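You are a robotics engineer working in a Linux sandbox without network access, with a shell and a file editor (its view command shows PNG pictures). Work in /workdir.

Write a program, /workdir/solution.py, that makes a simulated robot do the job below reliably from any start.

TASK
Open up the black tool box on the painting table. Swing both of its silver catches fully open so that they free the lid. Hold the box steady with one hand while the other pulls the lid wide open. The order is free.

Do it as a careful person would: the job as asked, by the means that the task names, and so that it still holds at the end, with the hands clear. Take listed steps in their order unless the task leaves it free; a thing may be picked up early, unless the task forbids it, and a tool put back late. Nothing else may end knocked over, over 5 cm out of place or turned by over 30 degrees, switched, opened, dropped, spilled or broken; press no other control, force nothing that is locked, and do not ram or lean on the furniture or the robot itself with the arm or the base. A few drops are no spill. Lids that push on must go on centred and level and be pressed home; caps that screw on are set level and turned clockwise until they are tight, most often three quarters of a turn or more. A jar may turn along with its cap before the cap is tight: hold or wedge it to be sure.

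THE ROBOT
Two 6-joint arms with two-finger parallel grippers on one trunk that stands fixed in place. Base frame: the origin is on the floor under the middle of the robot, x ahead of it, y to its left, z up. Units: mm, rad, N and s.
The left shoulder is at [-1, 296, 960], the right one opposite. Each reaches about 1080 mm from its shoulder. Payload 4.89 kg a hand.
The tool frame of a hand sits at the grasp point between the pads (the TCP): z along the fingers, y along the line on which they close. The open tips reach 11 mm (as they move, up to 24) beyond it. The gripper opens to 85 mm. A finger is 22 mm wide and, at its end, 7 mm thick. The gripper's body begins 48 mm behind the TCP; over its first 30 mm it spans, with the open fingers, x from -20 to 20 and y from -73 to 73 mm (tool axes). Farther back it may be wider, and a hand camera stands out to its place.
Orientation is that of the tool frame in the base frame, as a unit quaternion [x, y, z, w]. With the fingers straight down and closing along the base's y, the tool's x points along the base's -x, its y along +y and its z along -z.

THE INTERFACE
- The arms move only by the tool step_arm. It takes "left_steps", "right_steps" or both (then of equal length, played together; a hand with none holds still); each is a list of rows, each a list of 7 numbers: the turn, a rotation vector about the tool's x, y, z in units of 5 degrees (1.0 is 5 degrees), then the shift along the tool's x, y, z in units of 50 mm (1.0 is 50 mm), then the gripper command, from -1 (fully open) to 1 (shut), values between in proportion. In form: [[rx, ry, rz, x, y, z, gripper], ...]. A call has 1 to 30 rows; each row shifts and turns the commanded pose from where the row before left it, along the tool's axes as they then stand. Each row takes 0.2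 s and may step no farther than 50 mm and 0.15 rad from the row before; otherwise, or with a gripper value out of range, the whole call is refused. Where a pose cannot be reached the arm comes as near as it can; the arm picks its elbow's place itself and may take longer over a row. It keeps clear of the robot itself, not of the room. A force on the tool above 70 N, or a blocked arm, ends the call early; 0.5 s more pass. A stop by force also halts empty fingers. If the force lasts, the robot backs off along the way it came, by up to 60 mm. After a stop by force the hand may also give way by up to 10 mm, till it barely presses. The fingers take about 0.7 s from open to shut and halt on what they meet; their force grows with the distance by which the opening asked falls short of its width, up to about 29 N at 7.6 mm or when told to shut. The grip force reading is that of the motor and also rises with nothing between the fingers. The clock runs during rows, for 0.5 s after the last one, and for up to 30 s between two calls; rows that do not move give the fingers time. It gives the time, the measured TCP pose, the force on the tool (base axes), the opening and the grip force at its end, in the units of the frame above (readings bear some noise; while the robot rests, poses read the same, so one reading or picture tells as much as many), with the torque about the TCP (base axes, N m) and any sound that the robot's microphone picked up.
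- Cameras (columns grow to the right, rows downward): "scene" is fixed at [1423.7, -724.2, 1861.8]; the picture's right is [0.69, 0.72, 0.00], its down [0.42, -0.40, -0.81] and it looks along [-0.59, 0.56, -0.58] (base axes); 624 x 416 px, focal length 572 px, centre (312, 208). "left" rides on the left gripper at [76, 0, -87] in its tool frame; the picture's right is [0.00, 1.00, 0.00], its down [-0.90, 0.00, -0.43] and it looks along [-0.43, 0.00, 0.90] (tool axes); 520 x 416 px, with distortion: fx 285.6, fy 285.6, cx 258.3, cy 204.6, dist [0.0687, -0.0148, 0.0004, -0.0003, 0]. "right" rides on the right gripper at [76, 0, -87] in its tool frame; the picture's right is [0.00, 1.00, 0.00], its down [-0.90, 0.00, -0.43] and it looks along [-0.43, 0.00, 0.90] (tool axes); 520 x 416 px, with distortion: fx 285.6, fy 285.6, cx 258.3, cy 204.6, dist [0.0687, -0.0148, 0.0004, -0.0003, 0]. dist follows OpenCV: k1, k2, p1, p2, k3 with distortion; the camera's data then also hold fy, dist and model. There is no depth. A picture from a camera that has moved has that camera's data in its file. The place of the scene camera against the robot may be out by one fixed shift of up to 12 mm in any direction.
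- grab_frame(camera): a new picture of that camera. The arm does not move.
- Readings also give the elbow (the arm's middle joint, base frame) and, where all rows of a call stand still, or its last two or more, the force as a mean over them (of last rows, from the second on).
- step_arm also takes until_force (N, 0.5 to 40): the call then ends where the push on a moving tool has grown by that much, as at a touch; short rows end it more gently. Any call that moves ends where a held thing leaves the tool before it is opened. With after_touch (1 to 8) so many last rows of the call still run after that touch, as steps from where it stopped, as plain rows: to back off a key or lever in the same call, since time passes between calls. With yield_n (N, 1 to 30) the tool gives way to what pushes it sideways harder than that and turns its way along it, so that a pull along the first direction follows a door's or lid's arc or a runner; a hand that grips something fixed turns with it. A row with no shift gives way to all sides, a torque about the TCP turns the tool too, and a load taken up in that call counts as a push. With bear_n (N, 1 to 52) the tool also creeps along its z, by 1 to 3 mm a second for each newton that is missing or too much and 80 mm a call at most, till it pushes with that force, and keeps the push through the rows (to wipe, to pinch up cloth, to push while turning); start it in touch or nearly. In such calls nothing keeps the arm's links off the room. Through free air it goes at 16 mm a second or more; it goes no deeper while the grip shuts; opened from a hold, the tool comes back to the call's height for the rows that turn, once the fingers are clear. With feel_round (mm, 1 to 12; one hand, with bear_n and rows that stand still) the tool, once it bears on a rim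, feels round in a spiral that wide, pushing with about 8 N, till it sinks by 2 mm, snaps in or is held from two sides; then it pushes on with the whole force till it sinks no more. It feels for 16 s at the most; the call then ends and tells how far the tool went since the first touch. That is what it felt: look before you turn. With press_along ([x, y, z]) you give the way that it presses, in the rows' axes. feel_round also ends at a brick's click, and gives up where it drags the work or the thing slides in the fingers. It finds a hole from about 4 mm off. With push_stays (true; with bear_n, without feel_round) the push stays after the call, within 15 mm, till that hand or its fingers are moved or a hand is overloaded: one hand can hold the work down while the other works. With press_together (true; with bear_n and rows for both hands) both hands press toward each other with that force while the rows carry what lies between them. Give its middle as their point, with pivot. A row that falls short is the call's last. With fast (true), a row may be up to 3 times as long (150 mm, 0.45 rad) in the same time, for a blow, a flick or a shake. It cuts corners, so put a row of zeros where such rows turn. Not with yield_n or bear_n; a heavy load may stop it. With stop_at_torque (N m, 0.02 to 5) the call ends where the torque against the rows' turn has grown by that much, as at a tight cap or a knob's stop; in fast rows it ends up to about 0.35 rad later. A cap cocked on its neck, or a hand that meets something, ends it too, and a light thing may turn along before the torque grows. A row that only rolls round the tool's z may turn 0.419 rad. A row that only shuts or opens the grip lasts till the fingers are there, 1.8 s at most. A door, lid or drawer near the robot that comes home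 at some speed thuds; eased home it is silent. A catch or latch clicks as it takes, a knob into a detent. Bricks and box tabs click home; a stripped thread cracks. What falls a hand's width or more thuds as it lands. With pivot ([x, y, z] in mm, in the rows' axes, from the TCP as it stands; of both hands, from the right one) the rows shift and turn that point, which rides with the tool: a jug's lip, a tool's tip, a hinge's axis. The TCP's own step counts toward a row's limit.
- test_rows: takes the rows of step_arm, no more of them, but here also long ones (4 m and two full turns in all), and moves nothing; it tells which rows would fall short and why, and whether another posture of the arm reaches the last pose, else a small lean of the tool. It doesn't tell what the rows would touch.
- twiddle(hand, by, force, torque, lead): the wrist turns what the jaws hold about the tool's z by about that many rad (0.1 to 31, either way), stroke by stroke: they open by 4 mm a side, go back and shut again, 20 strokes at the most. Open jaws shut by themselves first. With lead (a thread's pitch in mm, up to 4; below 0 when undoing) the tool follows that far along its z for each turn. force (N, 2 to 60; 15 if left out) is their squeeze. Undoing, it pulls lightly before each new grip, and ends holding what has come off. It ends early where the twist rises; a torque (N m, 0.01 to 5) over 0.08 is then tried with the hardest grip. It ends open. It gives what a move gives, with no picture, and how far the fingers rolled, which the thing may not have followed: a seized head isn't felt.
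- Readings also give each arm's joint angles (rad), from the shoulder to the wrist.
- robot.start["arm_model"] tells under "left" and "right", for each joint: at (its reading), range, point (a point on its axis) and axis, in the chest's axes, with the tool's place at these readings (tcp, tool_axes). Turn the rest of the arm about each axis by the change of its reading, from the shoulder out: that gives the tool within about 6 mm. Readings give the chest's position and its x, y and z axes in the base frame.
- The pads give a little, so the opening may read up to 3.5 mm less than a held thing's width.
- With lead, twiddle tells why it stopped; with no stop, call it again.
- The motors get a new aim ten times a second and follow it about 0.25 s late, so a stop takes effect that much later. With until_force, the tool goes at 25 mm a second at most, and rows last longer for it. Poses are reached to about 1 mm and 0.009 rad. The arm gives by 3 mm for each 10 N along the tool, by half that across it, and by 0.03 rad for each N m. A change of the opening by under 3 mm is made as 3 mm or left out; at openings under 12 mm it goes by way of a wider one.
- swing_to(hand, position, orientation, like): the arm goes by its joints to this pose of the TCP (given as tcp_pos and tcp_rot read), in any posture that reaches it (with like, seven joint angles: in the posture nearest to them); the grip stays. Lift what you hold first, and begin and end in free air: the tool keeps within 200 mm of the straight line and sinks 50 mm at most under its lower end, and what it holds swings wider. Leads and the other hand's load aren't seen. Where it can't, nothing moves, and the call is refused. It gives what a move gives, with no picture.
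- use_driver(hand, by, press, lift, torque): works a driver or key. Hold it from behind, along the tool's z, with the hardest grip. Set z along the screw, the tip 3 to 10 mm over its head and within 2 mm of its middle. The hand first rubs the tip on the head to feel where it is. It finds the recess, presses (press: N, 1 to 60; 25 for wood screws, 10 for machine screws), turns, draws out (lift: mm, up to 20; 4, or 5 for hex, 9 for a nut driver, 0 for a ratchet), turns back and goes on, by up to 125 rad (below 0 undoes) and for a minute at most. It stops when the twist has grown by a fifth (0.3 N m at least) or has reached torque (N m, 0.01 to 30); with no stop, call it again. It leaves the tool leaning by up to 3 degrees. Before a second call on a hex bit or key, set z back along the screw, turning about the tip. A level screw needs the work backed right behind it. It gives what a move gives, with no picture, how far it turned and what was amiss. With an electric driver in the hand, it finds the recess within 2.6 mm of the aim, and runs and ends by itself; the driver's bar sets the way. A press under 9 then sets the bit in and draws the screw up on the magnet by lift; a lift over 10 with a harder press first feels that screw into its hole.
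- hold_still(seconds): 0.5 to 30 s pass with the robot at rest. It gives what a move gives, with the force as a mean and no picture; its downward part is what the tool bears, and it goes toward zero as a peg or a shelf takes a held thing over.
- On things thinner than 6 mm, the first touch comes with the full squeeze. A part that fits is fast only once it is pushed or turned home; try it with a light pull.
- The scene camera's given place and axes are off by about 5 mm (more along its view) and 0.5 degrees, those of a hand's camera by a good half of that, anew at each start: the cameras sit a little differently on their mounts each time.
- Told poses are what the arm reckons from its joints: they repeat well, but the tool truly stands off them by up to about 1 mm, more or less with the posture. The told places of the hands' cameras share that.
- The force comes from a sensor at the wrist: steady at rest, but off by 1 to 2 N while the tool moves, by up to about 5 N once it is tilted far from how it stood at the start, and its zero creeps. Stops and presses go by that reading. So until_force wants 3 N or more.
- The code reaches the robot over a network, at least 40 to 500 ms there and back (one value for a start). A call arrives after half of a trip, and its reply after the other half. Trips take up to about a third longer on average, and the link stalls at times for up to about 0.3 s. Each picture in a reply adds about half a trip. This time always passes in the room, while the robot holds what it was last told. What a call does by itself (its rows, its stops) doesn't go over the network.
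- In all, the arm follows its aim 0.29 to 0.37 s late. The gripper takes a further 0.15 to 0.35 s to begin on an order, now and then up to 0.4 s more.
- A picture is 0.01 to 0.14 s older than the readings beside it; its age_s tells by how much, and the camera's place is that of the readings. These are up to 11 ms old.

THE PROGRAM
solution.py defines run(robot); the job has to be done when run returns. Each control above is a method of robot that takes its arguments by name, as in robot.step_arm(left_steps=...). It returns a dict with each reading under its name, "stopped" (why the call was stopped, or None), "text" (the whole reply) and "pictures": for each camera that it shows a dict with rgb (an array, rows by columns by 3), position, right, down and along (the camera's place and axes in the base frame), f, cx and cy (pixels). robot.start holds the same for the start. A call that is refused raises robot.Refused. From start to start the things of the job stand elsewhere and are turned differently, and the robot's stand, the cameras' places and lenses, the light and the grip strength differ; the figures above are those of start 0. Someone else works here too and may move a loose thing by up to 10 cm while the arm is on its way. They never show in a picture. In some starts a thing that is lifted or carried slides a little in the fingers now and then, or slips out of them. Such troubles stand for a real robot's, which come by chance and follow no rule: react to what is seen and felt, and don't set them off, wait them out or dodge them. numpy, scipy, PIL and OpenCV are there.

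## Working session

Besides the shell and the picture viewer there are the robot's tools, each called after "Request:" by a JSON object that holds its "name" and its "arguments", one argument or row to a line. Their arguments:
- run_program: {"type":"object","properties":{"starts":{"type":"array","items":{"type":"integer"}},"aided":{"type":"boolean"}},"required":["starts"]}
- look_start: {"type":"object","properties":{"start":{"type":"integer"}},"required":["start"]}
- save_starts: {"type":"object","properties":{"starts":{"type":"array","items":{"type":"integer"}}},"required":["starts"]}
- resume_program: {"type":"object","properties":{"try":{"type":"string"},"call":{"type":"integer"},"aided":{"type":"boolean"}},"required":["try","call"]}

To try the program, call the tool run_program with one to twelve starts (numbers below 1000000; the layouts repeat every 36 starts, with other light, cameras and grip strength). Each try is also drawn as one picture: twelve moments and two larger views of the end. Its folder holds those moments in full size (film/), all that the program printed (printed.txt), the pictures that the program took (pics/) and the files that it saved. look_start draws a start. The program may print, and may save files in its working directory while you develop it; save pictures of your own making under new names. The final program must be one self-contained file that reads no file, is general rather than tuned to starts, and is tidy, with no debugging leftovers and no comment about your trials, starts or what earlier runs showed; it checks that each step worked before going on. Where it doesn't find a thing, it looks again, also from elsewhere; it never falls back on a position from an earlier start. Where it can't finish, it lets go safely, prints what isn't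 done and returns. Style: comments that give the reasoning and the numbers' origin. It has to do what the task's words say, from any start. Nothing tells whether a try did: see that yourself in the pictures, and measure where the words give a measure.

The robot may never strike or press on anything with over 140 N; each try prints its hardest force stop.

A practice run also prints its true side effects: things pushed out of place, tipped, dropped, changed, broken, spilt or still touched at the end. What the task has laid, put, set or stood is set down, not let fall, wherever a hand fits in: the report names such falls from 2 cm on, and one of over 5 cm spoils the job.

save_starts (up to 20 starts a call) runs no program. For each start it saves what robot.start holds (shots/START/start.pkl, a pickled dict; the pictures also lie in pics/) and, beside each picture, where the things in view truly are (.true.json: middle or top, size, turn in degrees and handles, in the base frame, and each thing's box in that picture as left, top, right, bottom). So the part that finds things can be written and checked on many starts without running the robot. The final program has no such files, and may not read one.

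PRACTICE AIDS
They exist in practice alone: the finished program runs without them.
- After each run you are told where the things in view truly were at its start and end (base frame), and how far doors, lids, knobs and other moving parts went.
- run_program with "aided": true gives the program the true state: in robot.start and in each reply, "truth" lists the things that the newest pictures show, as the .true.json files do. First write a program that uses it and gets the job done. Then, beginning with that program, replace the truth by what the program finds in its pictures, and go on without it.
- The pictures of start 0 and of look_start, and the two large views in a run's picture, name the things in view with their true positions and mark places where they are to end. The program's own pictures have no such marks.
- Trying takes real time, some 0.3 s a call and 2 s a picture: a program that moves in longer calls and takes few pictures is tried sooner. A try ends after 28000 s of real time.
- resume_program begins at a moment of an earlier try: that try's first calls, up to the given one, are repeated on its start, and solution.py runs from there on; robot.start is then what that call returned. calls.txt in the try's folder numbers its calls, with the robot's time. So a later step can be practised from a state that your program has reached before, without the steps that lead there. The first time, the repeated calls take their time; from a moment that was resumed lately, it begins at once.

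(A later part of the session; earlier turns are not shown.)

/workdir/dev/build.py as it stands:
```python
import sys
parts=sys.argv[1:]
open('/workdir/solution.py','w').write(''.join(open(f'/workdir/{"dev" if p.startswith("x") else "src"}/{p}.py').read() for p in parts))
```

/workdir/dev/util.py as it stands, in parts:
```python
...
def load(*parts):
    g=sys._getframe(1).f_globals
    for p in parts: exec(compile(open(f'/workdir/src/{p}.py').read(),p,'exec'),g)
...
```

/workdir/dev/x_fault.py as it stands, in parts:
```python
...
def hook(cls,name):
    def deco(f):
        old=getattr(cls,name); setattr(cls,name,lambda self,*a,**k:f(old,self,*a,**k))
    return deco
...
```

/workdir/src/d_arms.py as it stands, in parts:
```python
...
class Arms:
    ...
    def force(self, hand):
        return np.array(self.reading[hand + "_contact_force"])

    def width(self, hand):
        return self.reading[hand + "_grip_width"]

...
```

```bash
cd /workdir && cat src/e_look.py src/e_eyes.py
```

```text
class Shell:
    """A convex part of the box, spanned by rounded rectangles (z, half length, half width, radius)."""

    def __init__(self, rings):
        turns = np.radians(np.arange(4)[:, None] * 90 + np.linspace(0, 90, 5))
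        way = np.stack([np.cos(turns), np.sin(turns)], axis=-1)
        corner = np.sign(way[:, 2:3])
        flat = [(corner * (a - r, b - r) + r * way).reshape(-1, 2) for _, a, b, r in rings]
        self.points = np.column_stack([np.concatenate(flat), np.repeat([ring[0] for ring in rings], 20)])
        self.hull = ConvexHull(self.points)

    def outline(self, eye):
        """Points on the outline as seen from the eye, and at each the outward normal of the line of sight."""
        facing = self.hull.equations @ (*eye, 1) > 0
        face, far = np.nonzero(facing[:, None] & ~facing[self.hull.neighbors])
        a, b = (self.points[self.hull.simplices[face, (far + k) % 3]] for k in (1, 2))
        normals = unit(np.cross(a - eye, b - a))
        normals *= np.sign(dot(normals, a - self.points.mean(axis=0)))[:, None]
        # One point for every 8 mm that an edge measures across the line of sight.
        counts = np.round(np.linalg.norm(np.cross(b - a, unit(a - eye)), axis=1) / 8).astype(int)
        edge = np.repeat(np.arange(len(a)), counts)
        share = np.concatenate([(np.arange(n) + 0.5) / max(n, 1) for n in counts])
        return a[edge] + share[:, None] * (b - a)[edge], normals[edge]

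    def crossed(self, eye, points, margin):
        """Which lines of sight pass through the shell, grown by a margin."""
        normals, out = self.hull.equations[:, :3], self.hull.equations @ (*eye, 1) - margin
        rate = (points - eye) @ normals.T
        at = -out / np.where(rate == 0, 1e-9, rate)
        return np.where(rate < 0, at, 0).max(axis=1) < np.where(rate >= 0, at, np.inf).min(axis=1)


BODY_RINGS = ((1.2, 223, 97.1, 13), (RIM_Z, 230.2, 104, 16))
LID_RINGS = ((RIM_Z, 230.5, 104, 16), (207.6, 227.1, 101.4, 14.7), (213.2, 225.5, 99.8, 13.7),
             (217.4, 221.1, 95.4, 11.1), (218.9, 215.1, 89.4, 7.5))
BODY, LID = Shell(BODY_RINGS), Shell(LID_RINGS)


def fittings(scene):
    """Balls (x, y, z, radius) round what stands out from the shells: catches, ribs, hinges, handle and lip."""
    balls = [(*carry(catch_at(x, a), (side, 112, z)), 20)
             for x, a in zip(CATCH_X, scene.catches) for side in (-14, 14) for z in (132, 160, 188)]
    balls += [(x, y, z, 15) for x in (-188, -166, 166, 188) for y in (-96, 96) for z in range(5, 160, 20)]
    balls += [(x + side, -104, 164, 14) for x in (-129, 129) for side in (-20, 0, 20)]
    balls += [(*carry(lid_at(scene.lid), (x, 0, HANDLE_Z)), 18) for x in range(-90, 91, 20)]
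    balls += [(*carry(lid_at(scene.lid), (x, 102, 167)), 12) for x in range(-30, 31, 15)]
    balls = np.array(balls)
    return carry(scene.box, balls[:, :3]), balls[:, 3]


class View:
    """A picture, with its camera's told pose and the balls of both arms as they stood."""

    def __init__(self, camera, picture, arms):
        self.camera, self.picture = camera, picture
        axes = np.column_stack([picture[k] for k in ("right", "down", "along")])
        self.told = pose(Rotation.from_matrix(axes).as_matrix(), picture["position"])
        rgb = picture["rgb"].astype(np.float32)
        self.grey = cv2.GaussianBlur(rgb @ np.float32([0.5, 0.4, 0.1]), (0, 0), 0.7)
        # The box is both dark and without colour, so brightness plus colour sets it off best.
        rgb = cv2.GaussianBlur(rgb, (0, 0), 1.0)
        vivid = 2 * rgb.max(axis=-1) - rgb.min(axis=-1)
        self.vivid = vivid / np.float32(np.percentile(vivid, 85))
        centres = np.concatenate([arms.balls(hand)[0][0] for hand in HANDS])
        radii = np.concatenate([arms.balls(hand)[1] for hand in HANDS])
        apart = np.linalg.norm(centres - self.told[:3, 3], axis=1)
        # The margin allows for cables, and for the errors of the arm model and the camera.
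        radii = radii + 3 + apart / 70
        self.balls = centres[apart > radii + 10], radii[apart > radii + 10]

    def sample(self, image, T, points):
        """The image's values at a table of points, for the camera's pose T; NaN outside the picture."""
        p = self.picture
        local = carry(np.linalg.inv(T), points)
        x, y = (local[..., i] / np.maximum(local[..., 2], 1) for i in (0, 1))
        r = np.minimum(x * x + y * y, 3)
        k1, k2, p1, p2, k3 = p.get("dist", np.zeros(5))
        column = p["f"] * (x * k + 2 * p1 * x * y + p2 * (r + 2 * x * x)) + p["cx"] - 0.5
        row = p.get("fy", p["f"]) * (y * k + p1 * (r + 2 * y * y) + 2 * p2 * x * y) + p["cy"] - 0.5
        seen = (local[..., 2] > 20) & (np.minimum(column, row) > 2)
        seen &= (column < image.shape[1] - 3) & (row < image.shape[0] - 3)
        values = cv2.remap(image, np.float32(column * seen), np.float32(row * seen), cv2.INTER_CUBIC)
        return np.where(seen, values, np.nan)

    def blocked(self, T, points, balls):
        """Which lines of sight meet one of the balls, before or behind their point."""
        centres, radii = balls[0] - T[:3, 3], balls[1]
        along = np.float32(unit(points - T[:3, 3])) @ np.float32(centres.T)
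        return np.any(along > np.sqrt(np.maximum(dot(centres, centres) - radii ** 2, 0)), axis=-1)

    def outline(self, T, scene):
        """The points and normals of the box's outline that the arms and fittings leave free."""
        parts = ((BODY, scene.box), (LID, scene.box @ lid_at(scene.lid)))
        found = []
        for (shell, at), (other, other_at) in (parts, parts[::-1]):
            points, normals = shell.outline(carry(np.linalg.inv(at), T[:3, 3]))
            points, normals = carry(at, points), normals @ at[:3, :3].T
            free = ~other.crossed(carry(np.linalg.inv(other_at), T[:3, 3]), carry(np.linalg.inv(other_at), points), 0.5)
            free &= ~self.blocked(T, points, self.balls) & ~self.blocked(T, points, fittings(scene))
            found.append((points[free], normals[free]))
        return map(np.concatenate, zip(*found))

    def edges(self, T, scene, reach):
        """The outline's points and normals, and how far out from each the picture steps from dark to
        bright: NaN if it doesn't within reach."""
        points, normals = self.outline(T, scene)
        if not len(points):
            return points, normals, np.zeros(0)
        ways = np.linspace(-reach, reach, 41)
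        pixel = np.linalg.norm(points - T[:3, 3], axis=1, keepdims=True) / self.picture["f"]
        half = np.maximum(pixel, reach / 20)
        inner, outer = (self.sample(self.grey, T, points[:, None] + (ways + side * half)[..., None] * normals[:, None])
                        for side in (-1, 1))
        seen = np.isfinite(inner + outer)[:, 10:31].all(axis=1)
        rise = np.nan_to_num(outer - inner)[seen]
        best, rows = np.argmax(rise, axis=1), np.arange(len(rise))
        # The middle of the rise is the mean of its top fifth.
        top = np.maximum(rise - 0.8 * rise[rows, best, None], 1e-9) * (np.abs(ways - ways[best, None]) <= 1.5 * half[seen])
        sharp = (rise[rows, best] > 0.12 * outer[seen][rows, best]) & (best % 40 != 0)
        return points[seen], normals[seen], np.where(sharp, top @ ways / top.sum(axis=1), np.nan)


CAMERAS = ("scene", *HANDS)
# The errors of a camera's told pose, in its own axes: three shifts in mm, three turns in rad.
# Those of its mount last for the whole start; those of the arm differ from picture to picture.
MOUNT_SPREAD = np.repeat([9.0, 0.009, 3.0, 0.005, 3.0, 0.005], 3)
ARM_SPREAD = np.repeat([0.5, 0.0025], 3)
Evidence = namedtuple("Evidence", "seen found empty")


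class Belief:
    """The box's place (x, y, heading in rad), the errors of the three mounts, and those of the
    pictures that it was last fitted to, with their joint covariance."""
    LASTING = 21

    def __init__(self, box):
        self.mean, self.covariance = np.zeros(self.LASTING), np.diag(np.r_[np.zeros(3), MOUNT_SPREAD ** 2])
        self.views = []
        self.put(box)

    def put(self, box):
        self.mean[:3] = box[0, 3], box[1, 3], np.arctan2(box[1, 0], box[0, 0])

    @property
    def box(self):
        return box_frame(*self.mean[:2], np.degrees(self.mean[2]))

    def errors(self, view):
        """The matrix that sums up this view's errors from the mean."""
        firsts = [3 + 6 * CAMERAS.index(view.camera)]
        if view in self.views:
            firsts.append(self.LASTING + 6 * self.views.index(view))
        return sum(np.eye(6, len(self.mean), first) for first in firsts)

    def camera(self, view):
        error = self.errors(view) @ self.mean
        return view.told @ pose(Rotation.from_rotvec(error[3:]).as_matrix(), error[:3])

    def measure(self, view, scene, reach):
        """The offsets of the edges in a picture, and their slopes against all that is believed."""
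        T = self.camera(view)
        points, normals, offsets = view.edges(T, replace(scene, box=self.box), reach)
        slopes = -np.hstack([normals @ T[:3, :3], np.cross(points - T[:3, 3], normals) @ T[:3, :3]]) @ self.errors(view)
        slopes[:, :3] = np.column_stack([normals[:, :2], np.cross(points - self.box[:3, 3], normals)[:, 2]])
        return offsets[np.isfinite(offsets)], slopes[np.isfinite(offsets)]

    def fitted(self, views, scene, doubt):
        """The belief that agrees with these pictures, if the box may have moved by some mm before."""
        new, n = Belief(self.box), self.LASTING
        new.views = [view for view in views if view.camera in HANDS]
        prior = np.r_[self.mean[:n], np.zeros(6 * len(new.views))]
        covariance = np.diag(np.r_[doubt, doubt, doubt / HALF_LENGTH, np.zeros(n - 3), np.tile(ARM_SPREAD, len(new.views))] ** 2)
        covariance[:n, :n] += self.covariance[:n, :n]
        new.mean, known = prior.copy(), np.linalg.inv(covariance)
        for reach in (*(r for r in (36, 36, 24) if r <= 3 * doubt), 14, 8, 5, 5):
            offsets, slopes = map(np.concatenate, zip(*(new.measure(view, scene, reach) for view in views)))
            step = np.zeros(len(prior))
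            for scale in reach * np.array([0.8, 0.5, 0.35, 0.25, 0.25]):
                # Stray edges lose their weight. Neighbouring points err alike, so each counts as 3 mm off.
                weights = 1 / (1 + ((offsets - slopes @ step) / scale) ** 2) ** 2 / 3 ** 2
                normal = known + slopes.T * weights @ slopes
                step = np.linalg.solve(normal, slopes.T @ (weights * offsets) + known @ (prior - new.mean))
            new.mean += step
        new.covariance = np.linalg.inv(normal)
        return new

    def evidence(self, views, scene):
        """Of the outline's points: how many are in view, have their edge, and have no box inside."""
        counts = np.zeros(3, int)
        for view in views:
            T = self.camera(view)
            points, normals, offsets = view.edges(T, replace(scene, box=self.box), 7)
            found = np.abs(offsets) < 2.5
            counts[:2] += len(points), found.sum()
            # From close by, the box fills the picture and leaves nothing to judge its darkness by.
            if len(points) and np.linalg.norm(T[:3, 3] - self.box[:3, 3]) > 520:
                inside = view.sample(view.vivid, T, points[:, None] - normals[:, None] * [[6], [10]]).min(axis=1)
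                counts[2] += np.sum(~found & (inside > DARK + 0.1))
        return Evidence(*counts)


# Against the bright parts of a picture, the box shows at 0.2 to 0.5, the table at 0.6 and more.
DARK = 0.56
HALF_TURN = pose(spin(Z, 180))


def dark_blocks(views, count=5):
    """Places where something dark of the box's size stands, the likeliest first, either way round."""
    cell = 6
    x, y = np.meshgrid(np.arange(330, 1300, cell), np.arange(-780, 780, cell))
    layers = []
    for view, height in itertools.product(views, (10, 110, 200)):
        points = np.stack([x, y, np.full_like(x, TABLE_Z + height)], axis=-1)
        dark = np.clip((DARK - view.sample(view.vivid, view.told, points)) / 0.1, -1, 1)
        layers.append(np.where(view.blocked(view.told, points, view.balls), np.nan, dark))
    # Over the box's footprint it is dark at every height and from every side. What is seen
    # at fewer than three heights counts less.
    solid = np.nan_to_num(np.fmin.reduce(layers)) * np.minimum(np.isfinite(layers).sum(axis=0) / 3, 1)
    u, v = np.meshgrid(*[np.arange(-50, 51) * cell] * 2)
    headings, scores = np.arange(0, 180, 4), []
    for heading in headings:
        local = np.stack([u, v, 0 * u], axis=-1) @ spin(Z, heading)
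        out = np.maximum(np.abs(local[..., 0]) - HALF_LENGTH, np.abs(local[..., 1]) - HALF_WIDTH)
        inside, ring = out < -6, (out > 6) & (out < 45)
        scores.append(cv2.filter2D(solid, -1, inside / inside.sum() - 0.5 * ring / ring.sum()))
    scores = np.where(x > TABLE_EDGE, scores, -np.inf)
    for _ in range(count):
        k, *at = np.unravel_index(np.argmax(scores), scores.shape)
        at = tuple(at)
        if scores[k][at] < 0.4:
            return
        yield box_frame(x[at], y[at], headings[k])
        alike = np.abs((headings - headings[k] + 90) % 180 - 90) < 15
        scores[alike[:, None, None] & (np.hypot(x - x[at], y - y[at]) < 45)] = -np.inf


def silver(view, T, box):
    """For each spot of the shut catches that has the box behind it, whether it is bright."""
    eye = carry(np.linalg.inv(box), T[:3, 3])
    spots = np.array(list(itertools.product(np.add.outer(CATCH_X, (-14, -5, 5, 14)).ravel(), [113], range(134, 190, 8))))
    backed_by_box = BODY.crossed(eye, spots, -3) | LID.crossed(eye, spots, -3)
    wall = spots * (0.5, 0.9, 1)
    plates, walls = (view.sample(view.grey, T, carry(box, points)[None])[0] for points in (spots, wall))
    valid = backed_by_box & np.isfinite(plates + walls) & ~view.blocked(T, carry(box, spots), view.balls) & (eye[1] > 130)
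    return plates[valid] / np.median(walls[valid]) if valid.any() else np.zeros(0)


class Eyes:
    """Keeps the scene's box up to date. A survey finds it and calibrates the cameras on it;
    from then on a picture or two are enough to follow it."""

    def __init__(self, robot, arms):
        self.robot, self.arms = robot, arms
        self.belief, self.lost = None, True
        # Each new try looks from another side, and if need be at another part of the table.
        self.tries = itertools.cycle(((0, 0), (25, 280), (-25, -280)))
        # Till the box is found, the arms only move high over the table; any place serves for that.
        self.scene = Scene(self.table_spot(0))

    @staticmethod
    def table_spot(y):
        return box_frame(TABLE_EDGE + 200, y, 0)

    def views(self, cameras):
        return [View(c, self.robot.grab_frame(camera=c)["pictures"][c], self.arms) for c in cameras]

    def tour(self, scene, turn):
        """Pictures of a place from two postures of each arm."""
        views = []
        for hand in HANDS:
            for q in viewpoints(hand, scene, turn):
                self.arms.travel(hand, q, 85, self.scene)
                views += self.views([hand])
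            self.arms.park(self.scene)
        return views

    def guess(self, views):
        """Put the box where it explains the pictures best; tell whether it does anywhere."""
        most = 0
        for box in list(dark_blocks(views)):
            if self.belief and abs(offset(self.belief.box, box)[1]) > 90:
                box = box @ HALF_TURN
            belief = Belief(box).fitted(views, self.scene, 20)
            seen, found, _ = belief.evidence(views, self.scene)
            if found > max(most, 0.6 * seen, 60):
                most, self.scene.box = found, belief.box
        return most > 0

    def front(self, belief, views):
        """The box's frame with y toward the catches, or None if the pictures don't show the side."""
        for box in (belief.box, belief.box @ HALF_TURN):
            shine = np.concatenate([silver(view, belief.camera(view), box) for view in views])
            # The catches are about twice as bright as the wall, or more.
            if len(shine) > 12 and np.median(shine) > 1.5:
                return box
        return None

    def survey(self):
        """Find the box afresh. Pictures that disagree, as when it is moved meanwhile, are taken anew."""
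        for turn, y in itertools.islice(self.tries, 3):
            views = self.views(CAMERAS)
            if not self.guess(views):
                views += self.tour(Scene(self.table_spot(y)), turn)
                if not self.guess(views):
                    continue
            views += self.tour(self.scene, turn)
            belief = Belief(self.scene.box).fitted(views, self.scene, 20)
            agreed = all(found > 0.45 * seen for seen, found, _ in (belief.evidence([v], self.scene) for v in views) if seen > 70)
            box = belief.box if self.belief else self.front(belief, views)
            if agreed and box is not None:
                self.belief, self.lost = belief, False
                self.expect(box)
                return
        raise Setback("the box wasn't found")

    def expect(self, box):
        self.belief.put(box)
        self.scene.box = box

    def follow(self, hands, doubt):
        """Refit the box, which may have moved by some mm; tell whether it is still that near."""
        views = self.views(("scene", *hands))
        belief = self.belief.fitted(views, self.scene, doubt)
        seen, found, empty = belief.evidence(views, self.scene)
        # Where the arms hide nearly all of the box, the touch of the hands has to tell.
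        if seen < 30:
            return True
        if found > 0.45 * seen and empty < 10 and corner_shift(self.scene.box, belief.box) < 2.5 * doubt:
            self.belief, self.scene.box = belief, belief.box
            return True
        # The arms need a rough place of the box to get clear of it.
        self.lost = True
        self.guess(views)
        return False

    def see_lid(self):
        """The lid comes to rest either shut or open. Correct the scene if the pictures clearly differ."""
        views, scores = self.views(CAMERAS), {}
        for degrees in (0.0, LID_OPEN):
            scene = replace(self.scene, lid=degrees)
            seen, found, empty = self.belief.fitted(views, scene, 12).evidence(views, scene)
            scores[degrees] = (found - 2 * empty) / max(seen, 30) + 0.15 * (degrees == self.scene.lid)
        self.scene.lid = max(scores, key=scores.get)
```

```bash
cd /workdir && cat src/f_job.py dev/x_dbg.py dev/x_log.py dev/x_fault.py dev/logs.py
```

```text
# --------------------------------------------------------------------------------------
# The job.
# --------------------------------------------------------------------------------------
MOST_SETBACKS = 8


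class Job:
    def __init__(self, robot):
        self.arms, self.planner = Arms(robot), Planner()
        self.eyes = Eyes(robot, self.arms)
        self.scene = self.eyes.scene
        # Where the box belongs; it may be slid away from there for a step, but has to come back.
        self.home = None
        # Whether the hands may have shifted the box since it was last seen.
        self.touched = False
        # What takes the hands off the box again, last entry first.
        self.exits = []

    def go(self, hand, poses, **options):
        """Move through poses that are given in the box's frame."""
        return self.arms.go(hand, [self.scene.box @ T for T in poses], **options)

    def approach(self, hand, target, what):
        """Go near the box, through what should be free air."""
        if not self.go(hand, [target], step=5, until_force=8.0):
            raise Setback(f"the {hand} hand met something on its way to {what}")

    def height_over(self, hand, target):
        return self.arms.pose(hand)[2, 3] - (self.scene.box @ target)[2, 3]

    def holds(self, hand, how):
        return how.HELD[0] < self.arms.width(hand) < how.HELD[1]

    def find_box(self):
        before = self.eyes.belief.box if self.eyes.belief else None
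        self.eyes.survey()
        if before is None:
            self.home = self.scene.box
        elif not self.touched:
            # Someone else has moved the box, and its place with it.
            self.home = self.scene.box @ np.linalg.inv(before) @ self.home

    def look(self, hands):
        if not self.eyes.follow(hands, 5):
            raise Setback("the box isn't where it was")

    def take_up(self, *options):
        """Bring the hands to where they wait, and see that the box is still where it was."""
        for option in options:
            self.arms.travel(option.hand, option.q[0], option.how.keys()[0].opening, self.scene)
        self.touched = False
        self.look(HANDS)
        self.touched = True

    def draw_back(self):
        while self.exits:
            self.exits.pop()()
        self.arms.park(self.scene)

    def take_handle(self, hand, how):
        self.approach(hand, how.at(0, 3), "the handle")
        self.go(hand, [how.at(0)], step=2, loaded=True)
        self.arms.grip(hand, 0, loaded=True)
        if not self.holds(hand, how):
            raise Setback("the jaws missed the handle")

    def let_go(self, hand, way_out):
        self.arms.grip(hand, way_out.opening)
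        self.go(hand, [way_out.pose], step=10)

    def slide_box(self, target):
        """Slide the shut box over the table by its handle."""
        option = target is not None and self.planner.slide(self.scene, target)
        if not option:
            raise Setback("the box is out of reach")
        hand, how = option.hand, option.how
        self.take_up(option)
        self.exits.append(lambda: self.let_go(hand, how.way_out(0)))
        self.take_handle(hand, how)
        start = self.scene.box
        turn = offset(start, target)[1]
        boxes = [shifted(start, s * (target - start)[:3, 3]) @ pose(spin(Z, s * turn)) for s in arc(0, 1, 0.1)]
        if abs(turn) > 2:
            # Turning the box on the spot takes 1 N m, which pries the jaws open. While it slides,
            # it turns easily. So it is walked to and fro, 2 degrees a stroke, and then once more.
            shares = np.minimum(np.arange(1, 2 * int(abs(turn) / 4) + 5) * 2 / abs(turn), 1)
            boxes = [shifted(start, s * (target - start)[:3, 3] - 24 * (1 - i % 2) * X) @ pose(spin(Z, s * turn))
                     for i, s in enumerate(shares)]
        arrived = self.arms.go(hand, [box @ how.at(0) for box in boxes], step=8, loaded=True)
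        self.eyes.expect(target if arrived else self.arms.pose(hand) @ np.linalg.inv(how.at(0)))
        self.draw_back()
        if not self.eyes.follow(HANDS, 15):
            self.find_box()

    def arrange(self, plan, place):
        """A plan for a step. Without one, the box is slid first, and again if it lagged in the jaws."""
        for _ in range(3):
            found = plan()
            if found:
                return found
            self.slide_box(place())
        raise Setback("the box can't be brought within reach")

    def snap_catch(self, hand, stroke):
        """Drag the catch off its keeper and on, till there is room for the fingertips behind it."""
        def drag(first, last, newtons):
            start = self.arms.pose(hand)
            way = [self.scene.box[:3, :3] @ (stroke.on_tab(a) - stroke.on_tab(first))[:3, 3] for a in arc(first, last, 3)]
            self.arms.bear(hand, -Z, newtons, then=[shifted(start, by) for by in way], settle=2)

        # The catch snaps at 10 to 20 N, and the pads' friction is 0.57.
        for newtons in (26, 38, 50):
            self.approach(hand, stroke.on_tab(0, 7), "the catch")
            if self.go(hand, [stroke.on_tab(0, -7)], step=3, until_force=4.0):
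                return
            self.arms.bear(hand, -Z, newtons)
            before = self.arms.force(hand)
            self.note(hand, "tab", self.height_over(hand, stroke.on_tab(0)))
            drag(0, stroke.SNAPPED, newtons)
            self.note(hand, "snap", (self.arms.force(hand) - before) @ self.scene.box[:3, 1])
            # Pads that slip on a catch that still holds are held back by their friction.
            if (self.arms.force(hand) - before) @ self.scene.box[:3, 1] > -0.2 * newtons:
                drag(stroke.SNAPPED, stroke.FREED, 14)
                self.note(hand, "freed", self.height_over(hand, stroke.on_tab(stroke.FREED)))
                return
            self.arms.go(hand, [shifted(self.arms.pose(hand), 30 * Z)], step=12)
        raise Setback("the catch didn't come off its keeper")

    def open_catch(self, index):
        plan = self.arrange(lambda: self.planner.catch(index, self.scene),
                            lambda: self.planner.place_for_catches(self.scene, self.planner.resting_place(self.home)))
        hand, stroke, other, press = plan.worker.hand, plan.worker.how, plan.holder.hand, plan.holder.how
        self.take_up(plan.holder, plan.worker)

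        self.exits.append(lambda: self.go(other, [press.at(STAND_OFF + 12)], step=15))
        self.approach(other, press.at(7), "the lid")
        self.arms.bear(other, -Z, 42, push_stays=True)
        self.note(other, "press", self.height_over(other, press.at(0)))
        if abs(self.height_over(other, press.at(0))) > 8:
            raise Setback("the holding hand didn't find the lid")
        self.look([hand])

        def rise():
            self.arms.go(hand, [shifted(self.arms.pose(hand), -self.height_over(hand, stroke.on_tab(0, 22)) * Z)], step=12)

        self.exits += [lambda: self.go(hand, [stroke.behind(45, 90)], step=15), rise]
        self.snap_catch(hand, stroke)
        rise()
        self.go(hand, [stroke.behind(37, 30)], step=12)
        self.approach(hand, stroke.behind(37), "the back of the catch")
        self.go(hand, [stroke.behind(a) for a in arc(37, 62, 3)])
        self.arms.bear(hand, -Z, 16)
        # On the back of a catch that lies on its stop, the tips stand at 75 degrees.
        height = self.height_over(hand, stroke.behind(75))
        self.note(hand, "stop", height)
        self.go(hand, [stroke.behind(50, 5)], step=8)
        self.exits.pop()
        self.draw_back()
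        if not -12 < height < 9:
            raise Setback("the catch's stop wasn't felt where it should be")
        self.scene.catches = tuple(CATCH_OPEN if i == index else a for i, a in enumerate(self.scene.catches))

    def plan_lid(self):
        """A plan for the lid with the box where it stands, if that is near enough to its place."""
        shift, turn = offset(self.home, self.scene.box)
        return self.planner.lid(self.scene.box) if shift < 40 and abs(turn) < 24 else None

    def lead(self, hand, keys, **options):
        """Lead the hand that has the lid through keys."""
        return self.arms.move({hand: [(self.scene.box @ k.pose, k.opening) for k in keys]}, loaded=True, **options)

    def leave_lid(self, hand, lift, trail):
        """Break off: lower the lid again if the hand may still have it, and let go."""
        local = np.linalg.inv(self.scene.box) @ self.arms.pose(hand)
        at = int(np.argmin([np.linalg.norm((k.pose - local)[:3, 3]) for k in trail]))
        if self.arms.opening[hand] or self.holds(hand, lift):
            self.lead(hand, trail[at::-1], until_force=20.0)
        elif trail[at].lid > TOPPLE:
            # The lid falls open, so the hand keeps ahead of it.
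            self.go(hand, [k.pose for k in trail[at:]], opening=lift.way_out(LID_OPEN).opening)
            self.scene.lid = LID_OPEN
        self.arms.grip(hand, lift.way_out(self.scene.lid).opening)
        self.arms.go(hand, [backed(self.arms.pose(hand), STAND_OFF)], step=10)
        self.eyes.see_lid()

    def open_lid(self):
        plan = self.arrange(self.plan_lid, lambda: self.planner.resting_place(self.home))
        hand, lift, other, hold = plan.worker.hand, plan.worker.how, plan.holder.hand, plan.holder.how
        self.describe(plan)
        self.take_up(plan.holder, plan.worker)
        legs, by_lip = lift.legs(hold.ajar + 2), isinstance(lift, LipLift)

        self.exits.append(lambda: self.let_go(hand, lift.way_out(0)))
        seated = lift.under(0, lift.SEATED, 6) if by_lip else Key(lift.at(0))
        if by_lip:
            self.approach(hand, lift.under(0, -6, 6).pose, "the lip")
            self.go(hand, [seated.pose], step=3)
        else:
            self.take_handle(hand, lift)
        self.exits[-1] = lambda: self.leave_lid(hand, lift, [seated, *itertools.chain(*legs)])
        self.note(hand, "engaged")

        self.exits.append(lambda: self.go(other, [hold.at_wall(-STAND_OFF)], step=10))
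        # Unless it is gripped by the handle, the box slides at 3 N, too little to be felt for sure.
        # So the brace stays on it by a slight way of its own, and a finger under the lip goes along.
        self.approach(other, hold.at_wall(-7), "the wall")
        self.go(other, [hold.at_wall(3 if by_lip else 8)], step=2, until_force=4.0)
        depth = (np.linalg.inv(self.scene.box) @ self.arms.aim[other] - hold.at_wall(0))[:3, 3] @ hold.inward
        ways = depth + np.linspace(0.5, 2.5, len(legs[0]))
        self.note(other, "brace", depth)
        boxes = [self.scene.box @ pose(place=by_lip * way * hold.inward) for way in ways]
        went = self.arms.move({hand: [(box @ k.pose, k.opening) for box, k in zip(boxes, legs[0])],
                               other: [(self.scene.box @ hold.at_wall(way), 0) for way in ways]}, loaded=True)
        self.eyes.expect(boxes[-1])
        self.note(hand, "ajar"); self.note(other, "ajar")
        if not (went and (by_lip or self.holds(hand, lift))):
            raise Setback("the lid didn't rise")

        # If the lid hadn't risen, the fingers would meet it on their way in over the rim.
        self.go(other, [hold.at_wall(-14), hold.over_rim(-18)], step=8, loaded=True)
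        self.exits.append(lambda: self.go(other, [hold.over_rim(-18)], step=8))
        self.approach(other, hold.over_rim(0), "the rim")
        self.exits.append(lambda: self.go(other, [hold.on_rim(7), hold.over_rim(0)], step=8))
        self.go(other, [hold.on_rim(7)], step=4)
        self.arms.bear(other, -Z, 20, push_stays=True)
        self.note(other, "rim", self.height_over(other, hold.on_rim(0)))
        if not -8 < self.height_over(other, hold.on_rim(0)) < 12:
            raise Setback("the holding hand didn't find the rim")

        for leg in legs[1:]:
            went = self.lead(hand, leg)
            self.note(hand, "leg"); self.note(other, "104")
            if not (went and self.holds(hand, lift)):
                raise Setback("the lid stuck or slipped")
        self.scene.lid = LID_OPEN
        self.exits = [lambda: self.go(other, [hold.on_rim(18), hold.keys()[-1].pose], step=10),
                      lambda: self.let_go(hand, lift.way_out(LID_OPEN))]
        self.draw_back()
        self.eyes.see_lid()
        if self.scene.lid != LID_OPEN:
            raise Setback("the lid didn't stay open")

    def undone(self):
        """The steps that are left, by name."""
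        steps = {f"opening the {side} catch": functools.partial(self.open_catch, index)
                 for index, side in enumerate(("right", "left")) if self.scene.catches[index] != CATCH_OPEN}
        return steps if self.scene.lid == LID_OPEN else {**steps, "opening the lid": self.open_lid}


def run(robot):
    job, setbacks = Job(robot), 0
    # Every round begins by getting the hands clear, so the last round only does that.
    while setbacks <= MOST_SETBACKS + 1:
        try:
            job.draw_back()
            if not job.undone() or setbacks >= MOST_SETBACKS:
                break
            if job.eyes.lost:
                job.find_box()
            next(iter(job.undone().values()))()
        except (Setback, robot.Refused) as setback:
            print("Setback:", setback)
            job.eyes.lost, setbacks = True, setbacks + 1
    print("Not done: " + ", ".join(job.undone()) if job.undone() else "The catches and the lid are open.")

def _note(self,h,tag,val=None):
    Bi=np.linalg.inv(self.scene.box);L=self.arms.reading
    x=''
    if VERBOSE and tag in ('engaged','brace','ajar','rim','leg'):
        t=self.arms.robot.grab_frame(camera='scene')['truth']; x=' '+str((Bi@box_frame(*true_xyh(t)))[:2,3])+str({x['name']:x for x in t}['tool box lid']['now'])
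    NOTES.append(f"{h[0]} {tag}{'' if val is None else ' %.1f'%val} F{np.round(Bi[:3,:3]@self.arms.force(h)).astype(int)} w{L[h+'_grip_width']:.0f}{x}".replace('  ',' ').replace('[ ','['))
    if tag in('stop','104','rim'): print('; '.join(NOTES)); NOTES.clear()
NOTES=[];VERBOSE=False
def _describe(self,p):
    s=p.worker.how;r=p.holder.how
    print(f'lid {p.merit:.1f}',p.worker.hand,(s.yaw,s.dips,s.roll) if isinstance(s,LipLift) else s.grip[:3,2],'holder',r.spot[:2],r.axes[:,2],r.axes[:,0],round(r.ajar))
Job.note=_note;Job.describe=_describe
_move=Arms.move
def move(self,*a,**k):
    r=_move(self,*a,**k)
    x=[l[:150] for l in self.reading['text'].split('\n') if not l.startswith(('left_','right_','chest','time')) and 'joints allow' not in l and 'click' not in l and not ('as was asked' in l and k.get('until_force')==4)]
    if x: print('  !',self.reading['time_s'],x)
    return r
Arms.move=move

import pickle,time
np.set_printoptions(precision=1,suppress=True,linewidth=170)
LOG=[];TAG=['']
def xyh(b): return np.array([b[0,3],b[1,3],np.degrees(np.arctan2(b[1,0],b[0,0]))])
_views=Eyes.views
def views(self,cameras):
    vs=_views(self,cameras)
    for v in vs:
        p=dict(v.picture); p['png']=cv2.imencode('.png',p.pop('rgb'))[1]
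        LOG.append(dict(tag=TAG[0],camera=v.camera,pic=p,xyh=xyh(self.scene.box),state=[*self.scene.catches[::-1],self.scene.lid],reading={k:x for k,x in self.arms.reading.items() if k.startswith(('left_','right_'))}))
    return vs
Eyes.views=views
_ev=Belief.evidence;EV=[]
def evidence(self,*a):
    e=_ev(self,*a); EV.append('%d/%d/%d'%(e.found,e.seen,e.empty)); return e
Belief.evidence=evidence
def wrap(name):
    f=getattr(Eyes,name)
    def g(self,*a):
        TAG[0]=name; EV.clear(); b=self.scene.box; r=None
        try: r=f(self,*a); return r
        finally:
            d=np.linalg.inv(b)@self.scene.box
            print('>',name,self.arms.reading['time_s'],r if r is not None else '',xyh(self.scene.box) if name=='survey' else xyh(d),' '.join(EV[-7:]),self.scene.lid if name=='see_lid' else '')
    setattr(Eyes,name,g)
for n in ('survey','follow','see_lid'): wrap(n)
_run=run
def run(robot):
    try: _run(robot)
    finally: pickle.dump(LOG,open('log.pkl','wb'))

FAULTS={12:'moved',22:'moved_lid',25:'slip40',34:'slip85',28:'lipmiss',35:'lipback',21:'tab_out',24:'tab_in',29:'blind',2:'slideslip',9:'tour',27:'handlemiss'}
SPOTS={12:(717,236),22:(768,274),25:(775,338),34:(754,203),28:(827,-168),35:(747,191),21:(768,103),24:(848,-42),29:(804,-66),2:(796,-21),9:(854,264),27:(843,97)}
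FAULT=[None];STEP=[None]
def fire(name):
    if FAULT[0]==name: FAULT[0]=None; print('*** fault',name); return True
def hook(cls,name):
    def deco(f):
        old=getattr(cls,name); setattr(cls,name,lambda self,*a,**k:f(old,self,*a,**k))
    return deco
def corrupt(job,u,v,t=0,home=False):
    b=job.scene.box; job.eyes.expect(b@pose(spin(Z,t),(u,v,0)))
    if home: job.home=job.scene.box@np.linalg.inv(b)@job.home
@hook(Job,'__init__')
def _(old,self,robot):
    c=[t for t in robot.start['truth'] if t['name']=='tool box'][0]['centre'][:2]
    FAULT[0]=FAULTS[min(SPOTS,key=lambda k:np.hypot(*np.subtract(SPOTS[k],c)))]; old(self,robot)
@hook(Job,'open_catch')
def _(old,self,i):
    STEP[0]='catch'
    if fire('moved'): corrupt(self,70,60,8,True)
    old(self,i)
@hook(Job,'open_lid')
def _(old,self):
    STEP[0]='lid'
    if fire('moved_lid'): corrupt(self,-28,0,0,True)
    old(self)
@hook(Job,'look')
def _(old,self,hands):
    old(self,hands)
    if STEP[0]=='lid':
        if fire('lipmiss'): corrupt(self,0,9)
        if fire('handlemiss'): corrupt(self,0,22)
    elif len(hands)==1:
        if fire('tab_out'): corrupt(self,0,14)
        if fire('tab_in'): corrupt(self,0,-14)
@hook(Job,'lead')
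def _(old,self,hand,keys,**k):
    if fire('slip40') or (keys[-1].lid>100 and fire('slip85')):
        n=len(keys)*6//10 if keys[-1].lid<100 else 9
        return old(self,hand,keys[:n]+[keys[n]._replace(opening=50)]*5+[x._replace(pose=backed(x.pose,45),opening=50) for x in keys[n:n+1]]+[x._replace(pose=backed(x.pose,45)) for x in keys[n:n+1]*6+keys[n:]],**k)
    r=old(self,hand,keys,**k)
    return r and not fire('lipback')
@hook(Eyes,'guess')
def _(old,self,views): return False if fire('blind') else old(self,views)
@hook(Eyes,'tour')
def _(old,self,*a):
    vs=old(self,*a)
    if fire('tour'):
        for v in vs[2:]: v.told=shifted(v.told,(30,-35,0))
    return vs
@hook(Arms,'go')
def _(old,self,hand,poses,*a,**k):
    if k.get('step')==8 and k.get('loaded') and len(poses)>8 and fire('slideslip'):
        old(self,hand,poses[:2],*a,**k); self.grip(hand,46); old(self,hand,[shifted(p,30*Z) for p in [poses[1]]+poses[1:]],*a,**k); return True
    return old(self,hand,poses,*a,**k)
import pickle,cv2,numpy as np,sys
def read(run):
    L=pickle.load(open(f'/workdir/runs/{run}/log.pkl','rb'))
    for l in L: l['pic']['rgb']=cv2.imdecode(l['pic'].pop('png'),1)
    return L
if __name__=='__main__':
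    from mont import mont
    L=read(sys.argv[1]); idx=[int(i) for i in sys.argv[4:]]
    print([(i,l['tag'],l['camera'][0]) for i,l in enumerate(L)])
    mont([L[i]['pic']['rgb'][...,::-1] for i in idx],'/workdir/pics/z.png',int(sys.argv[2]),float(sys.argv[3]),0.75)
```

```bash
cd /workdir && ls runs | tail -30 && d=$(ls -d runs/028*179* 2>/dev/null); echo $d; ls $d; cat $d/printed.txt | cut -c1-260; cat $d/calls.txt | sed -n 1,400p | cut -c1-160 | tail -90
```

```text
026_start82
026_start83
026_start86
026_start88
026_start89
026_start95
027_start114
027_start117
027_start120
027_start126
027_start128
027_start130
027_start133
027_start134
027_start136
027_start140
027_start141
027_start143
028_start146
028_start153
028_start156
028_start165
028_start166
028_start168
028_start169
028_start171
028_start172
028_start173
028_start178
028_start179
runs/028_start179
calls.txt
film
film.png
log.pkl
pics
printed.txt
solution.py
> survey 56.6  [747.6 191.8  45.7] 69/76/0 95/101/0 27/28/0 97/126/0 104/135/0 103/103/0 111/111/0 
> follow 70.6 True [-0.5 -0.2 -0. ] 125/168/0 
> follow 77.9 True [ 0.3  0.1 -0. ] 81/109/0 
r press -0.8 F[2 0 42] w0; l tab -0.5 F[-4 4 27] w0; l snap 1.2 F[-4 5 26] w0; l freed 8.7 F[-3 8 9] w0; l stop -3.4 F[0 1 17] w0
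> follow 135.2 True [-0.1  0.   0. ] 90/108/0 
> follow 142.4 True [-0.  -0.1 -0. ] 60/76/0 
r press -0.8 F[3 -1 41] w0; l tab -0.5 F[-3 3 25] w0; l snap 3.0 F[-4 6 26] w0; l freed 8.2 F[-5 11 11] w0; l stop -2.9 F[-3 2 16] w0
lid 7.8 left (5, (4, -8, 15), 0) holder [-230.   72.] [ 1.   0.  -0.3] [ 0. -1.  0.] 14
> follow 205.5 True [-0.4 -0.3 -0. ] 122/141/0 
l engaged F[-3 0 1] w84; r brace 3.0 F[-1 0 2] w0; l ajar F[-4 0 -3] w84; r ajar F[-1 1 2] w0; r rim 4.3 F[4 1 21] w0
*** fault lipback
l leg F[-2 3 9] w12; r 104 F[4 1 18] w0
Setback: the lid stuck or slipped
> see_lid 254.8  [-0.  0.  0.] 73/97/0 88/356/96 0.0
> survey 318.8  [731.1 248.1  58.9] 65/65/0 105/111/0 22/22/0 124/129/0 126/129/0 114/125/0 111/115/0 
> follow 324.2 True [0.8 0.5 0. ] 87/87/0 
> follow 349.5 True [-1.6  2.8  0.1] 157/171/0 
lid 7.8 left (5, (4, -8, 15), 0) holder [-230.   72.] [ 1.   0.  -0.3] [ 0. -1.  0.] 14
> follow 370.1 True [-0.  -0.8 -0.1] 120/143/0 
l engaged F[-4 1 0] w84; r brace 1.9 F[1 1 2] w0; l ajar F[-4 0 -2] w84; r ajar F[-2 3 2] w0; r rim 4.1 F[4 0 19] w0
l leg F[1 3 8] w13; r 104 F[4 0 19] w0
l leg F[3 -1 8] w11; r 104 F[4 1 19] w0
> see_lid 431.9  [ 0. -0. -0.] 42/169/39 288/308/0 105.0
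The catches and the lid are open.
68 186.2 s step_arm
69 193.4 s step_arm
70 197.1 s step_arm
71 204.0 s step_arm
72 205.5 s step_arm
73 205.7 s grab_frame
74 206.1 s grab_frame
75 206.5 s grab_frame
76 209.6 s step_arm
77 211.5 s step_arm
78 214.4 s step_arm
79 216.6 s step_arm
80 220.6 s step_arm
81 222.9 s step_arm
82 224.7 s step_arm
83 226.3 s step_arm
84 229.3 s step_arm
85 234.8 s step_arm
86 236.2 s step_arm
87 237.8 s step_arm
88 239.9 s step_arm
89 248.6 s step_arm
90 250.9 s step_arm
91 252.7 s step_arm
92 254.8 s step_arm
93 255.0 s grab_frame
94 255.4 s grab_frame
95 255.8 s grab_frame
96 263.1 s step_arm
97 268.0 s step_arm
98 275.1 s step_arm
99 276.6 s step_arm
100 276.9 s grab_frame
101 277.3 s grab_frame
102 277.7 s grab_frame
103 283.0 s step_arm
104 283.4 s grab_frame
105 290.4 s step_arm
106 292.7 s step_arm
107 293.0 s grab_frame
108 298.7 s step_arm
109 304.8 s step_arm
110 305.0 s grab_frame
111 312.1 s step_arm
112 314.2 s step_arm
113 314.5 s grab_frame
114 318.8 s step_arm
115 324.2 s step_arm
116 324.4 s grab_frame
117 324.9 s grab_frame
118 325.3 s grab_frame
119 328.6 s step_arm
120 329.9 s step_arm
121 332.2 s step_arm
122 339.1 s step_arm
123 341.2 s step_arm
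124 343.3 s step_arm
125 345.4 s step_arm
126 349.5 s step_arm
127 349.7 s grab_frame
128 350.2 s grab_frame
129 350.6 s grab_frame
130 357.9 s step_arm
131 361.7 s step_arm
132 368.6 s step_arm
133 370.1 s step_arm
134 370.3 s grab_frame
135 370.8 s grab_frame
136 371.3 s grab_frame
137 374.4 s step_arm
138 376.4 s step_arm
139 379.3 s step_arm
140 381.4 s step_arm
141 385.5 s step_arm
142 387.8 s step_arm
143 389.5 s step_arm
144 391.2 s step_arm
145 394.1 s step_arm
146 399.6 s step_arm
147 405.1 s step_arm
148 407.8 s step_arm
149 410.3 s step_arm
150 413.2 s step_arm
151 420.2 s step_arm
152 423.5 s step_arm
153 430.4 s step_arm
154 431.9 s step_arm
155 432.2 s grab_frame
156 432.6 s grab_frame
157 433.0 s grab_frame
```

```bash
cd /workdir && cat dev/x_eyes.py | head -20; cat > dev/x_trace.py <<'EOF'

TRACE=[False]
def true_state(robot):
    t={x['name']:x for x in robot.grab_frame(camera='scene')['truth']}
    b=t['tool box']
    return np.array([*b['centre'],b.get('turn',b.get('turn_deg',0))]),t['tool box lid']['now']
_fire=fire
def fire(name):
    r=_fire(name)
    if r: TRACE[0]=True
    return r
@hook(Arms,'move')
def _(old,self,ways,*a,**k):
    r=old(self,ways,*a,**k)
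    if TRACE[0]:
        h=list(ways)[0]
        print('   trace',h,len(ways[h]),k,r,'F',self.force(h),'w',self.width(h),*true_state(self.robot))
    return r
@hook(Eyes,'survey')
def _(old,self):
    if TRACE[0]: raise SystemExit
    old(self)
EOF
python3 - <<'EOF'
import json,glob
f=glob.glob('/workdir/shots/0/pics/*scene*.true.json')+glob.glob('/workdir/shots/0/*.true.json')
print(f); t=json.load(open(f[0])); 
for x in (t if isinstance(t,list) else t['things']):
    if 'tool' in x['name']: print(x)
EOF
```

```text
import pickle
class Eyes:
    def __init__(self,robot,arms):
        self.robot,self.arms=robot,arms; self.scene=Scene(box_frame(*true_xyh(robot.start['truth']))); self.lost=True; self.log=[]
        for c,p in robot.start['pictures'].items(): self.keep('start',c,p,robot.start['truth'])
    def keep(self,tag,c,p,t):
        p=dict(p); p['png']=cv2.imencode('.png',p.pop('rgb'))[1]
        T={x['name']:x for x in t}
        self.log.append(dict(tag=tag,camera=c,pic=p,xyh=true_xyh(t),state=[T.get(n,{}).get('now') for n in ('left tool box catch','right tool box catch','tool box lid')],
            reading={k:v for k,v in self.arms.reading.items() if k.startswith(('left_','right_'))}))
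    def shoot(self,tag,cams):
        t=None
        for c in ('scene',*cams):
            r=self.robot.grab_frame(camera=c); t=t or r['truth']; self.keep(tag,c,r['pictures'][c],t)
        self.scene.box=box_frame(*true_xyh(t))
    def record(self,tag): self.shoot(tag,())
    def follow_up(self):
        a=self.scene.box; self.shoot('slid',()); print('slide off by',np.array(offset(a,self.scene.box)))
    def check(self,cams):
['/workdir/shots/0/pics/000_scene.true.json']
{'name': 'left tool box catch', 'centre': [956.0, -172.0, 1046.0], 'handles': [[963.0, -172.0, 1071.0]], 'moves': 'turns', 'axis': [0.06, 1.0, 0.0], 'pivot': [948.0, -172.0, 1008.0], 'now': 0.0, 'shut_open': [0.0, 70.0], 'box': [342, 326, 365, 365]}
{'name': 'right tool box catch', 'centre': [971.0, 85.0, 1046.0], 'handles': [[978.0, 85.0, 1071.0]], 'moves': 'turns', 'axis': [0.06, 1.0, 0.0], 'pivot': [963.0, 86.0, 1008.0], 'now': 0.0, 'shut_open': [0.0, 70.0], 'box': [430, 267, 454, 302]}
{'name': 'tool box', 'centre': [851.0, -37.0, 961.0], 'size': [460.0, 208.0, 163.0], 'yaw': 87.0, 'tilt': 0, 'foot_top_z': [880.0, 1043.0], 'box': [246, 263, 466, 416]}
{'name': 'tool box lid', 'centre': [854.0, -37.0, 1086.0], 'handles': [[958.0, -43.0, 1050.0]], 'moves': 'turns', 'axis': [-0.06, -1.0, 0.0], 'pivot': [745.0, -31.0, 1044.0], 'now': -0.0, 'shut_open': [0.0, 105.0], 'box': [246, 204, 468, 367]}
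```

```bash
cd /workdir && sed -i "s/b.get('turn',b.get('turn_deg',0))/b['yaw'],b['tilt']/; s/raise SystemExit/self.job.scene.lid=LID_OPEN; self.job.scene.catches=(70.,70.); raise Setback('end of trace')/" dev/x_trace.py && cat >> dev/x_trace.py <<'EOF'
@hook(Job,'__init__')
def _(old,self,robot):
    old(self,robot); self.eyes.job=self
EOF
python3 dev/build.py 0_head a_model b_moves c_plan d_arms e_views e_look e_eyes f_job x_dbg x_log x_fault x_trace && python3 -c "import solution"
```

```text
(no output)
```

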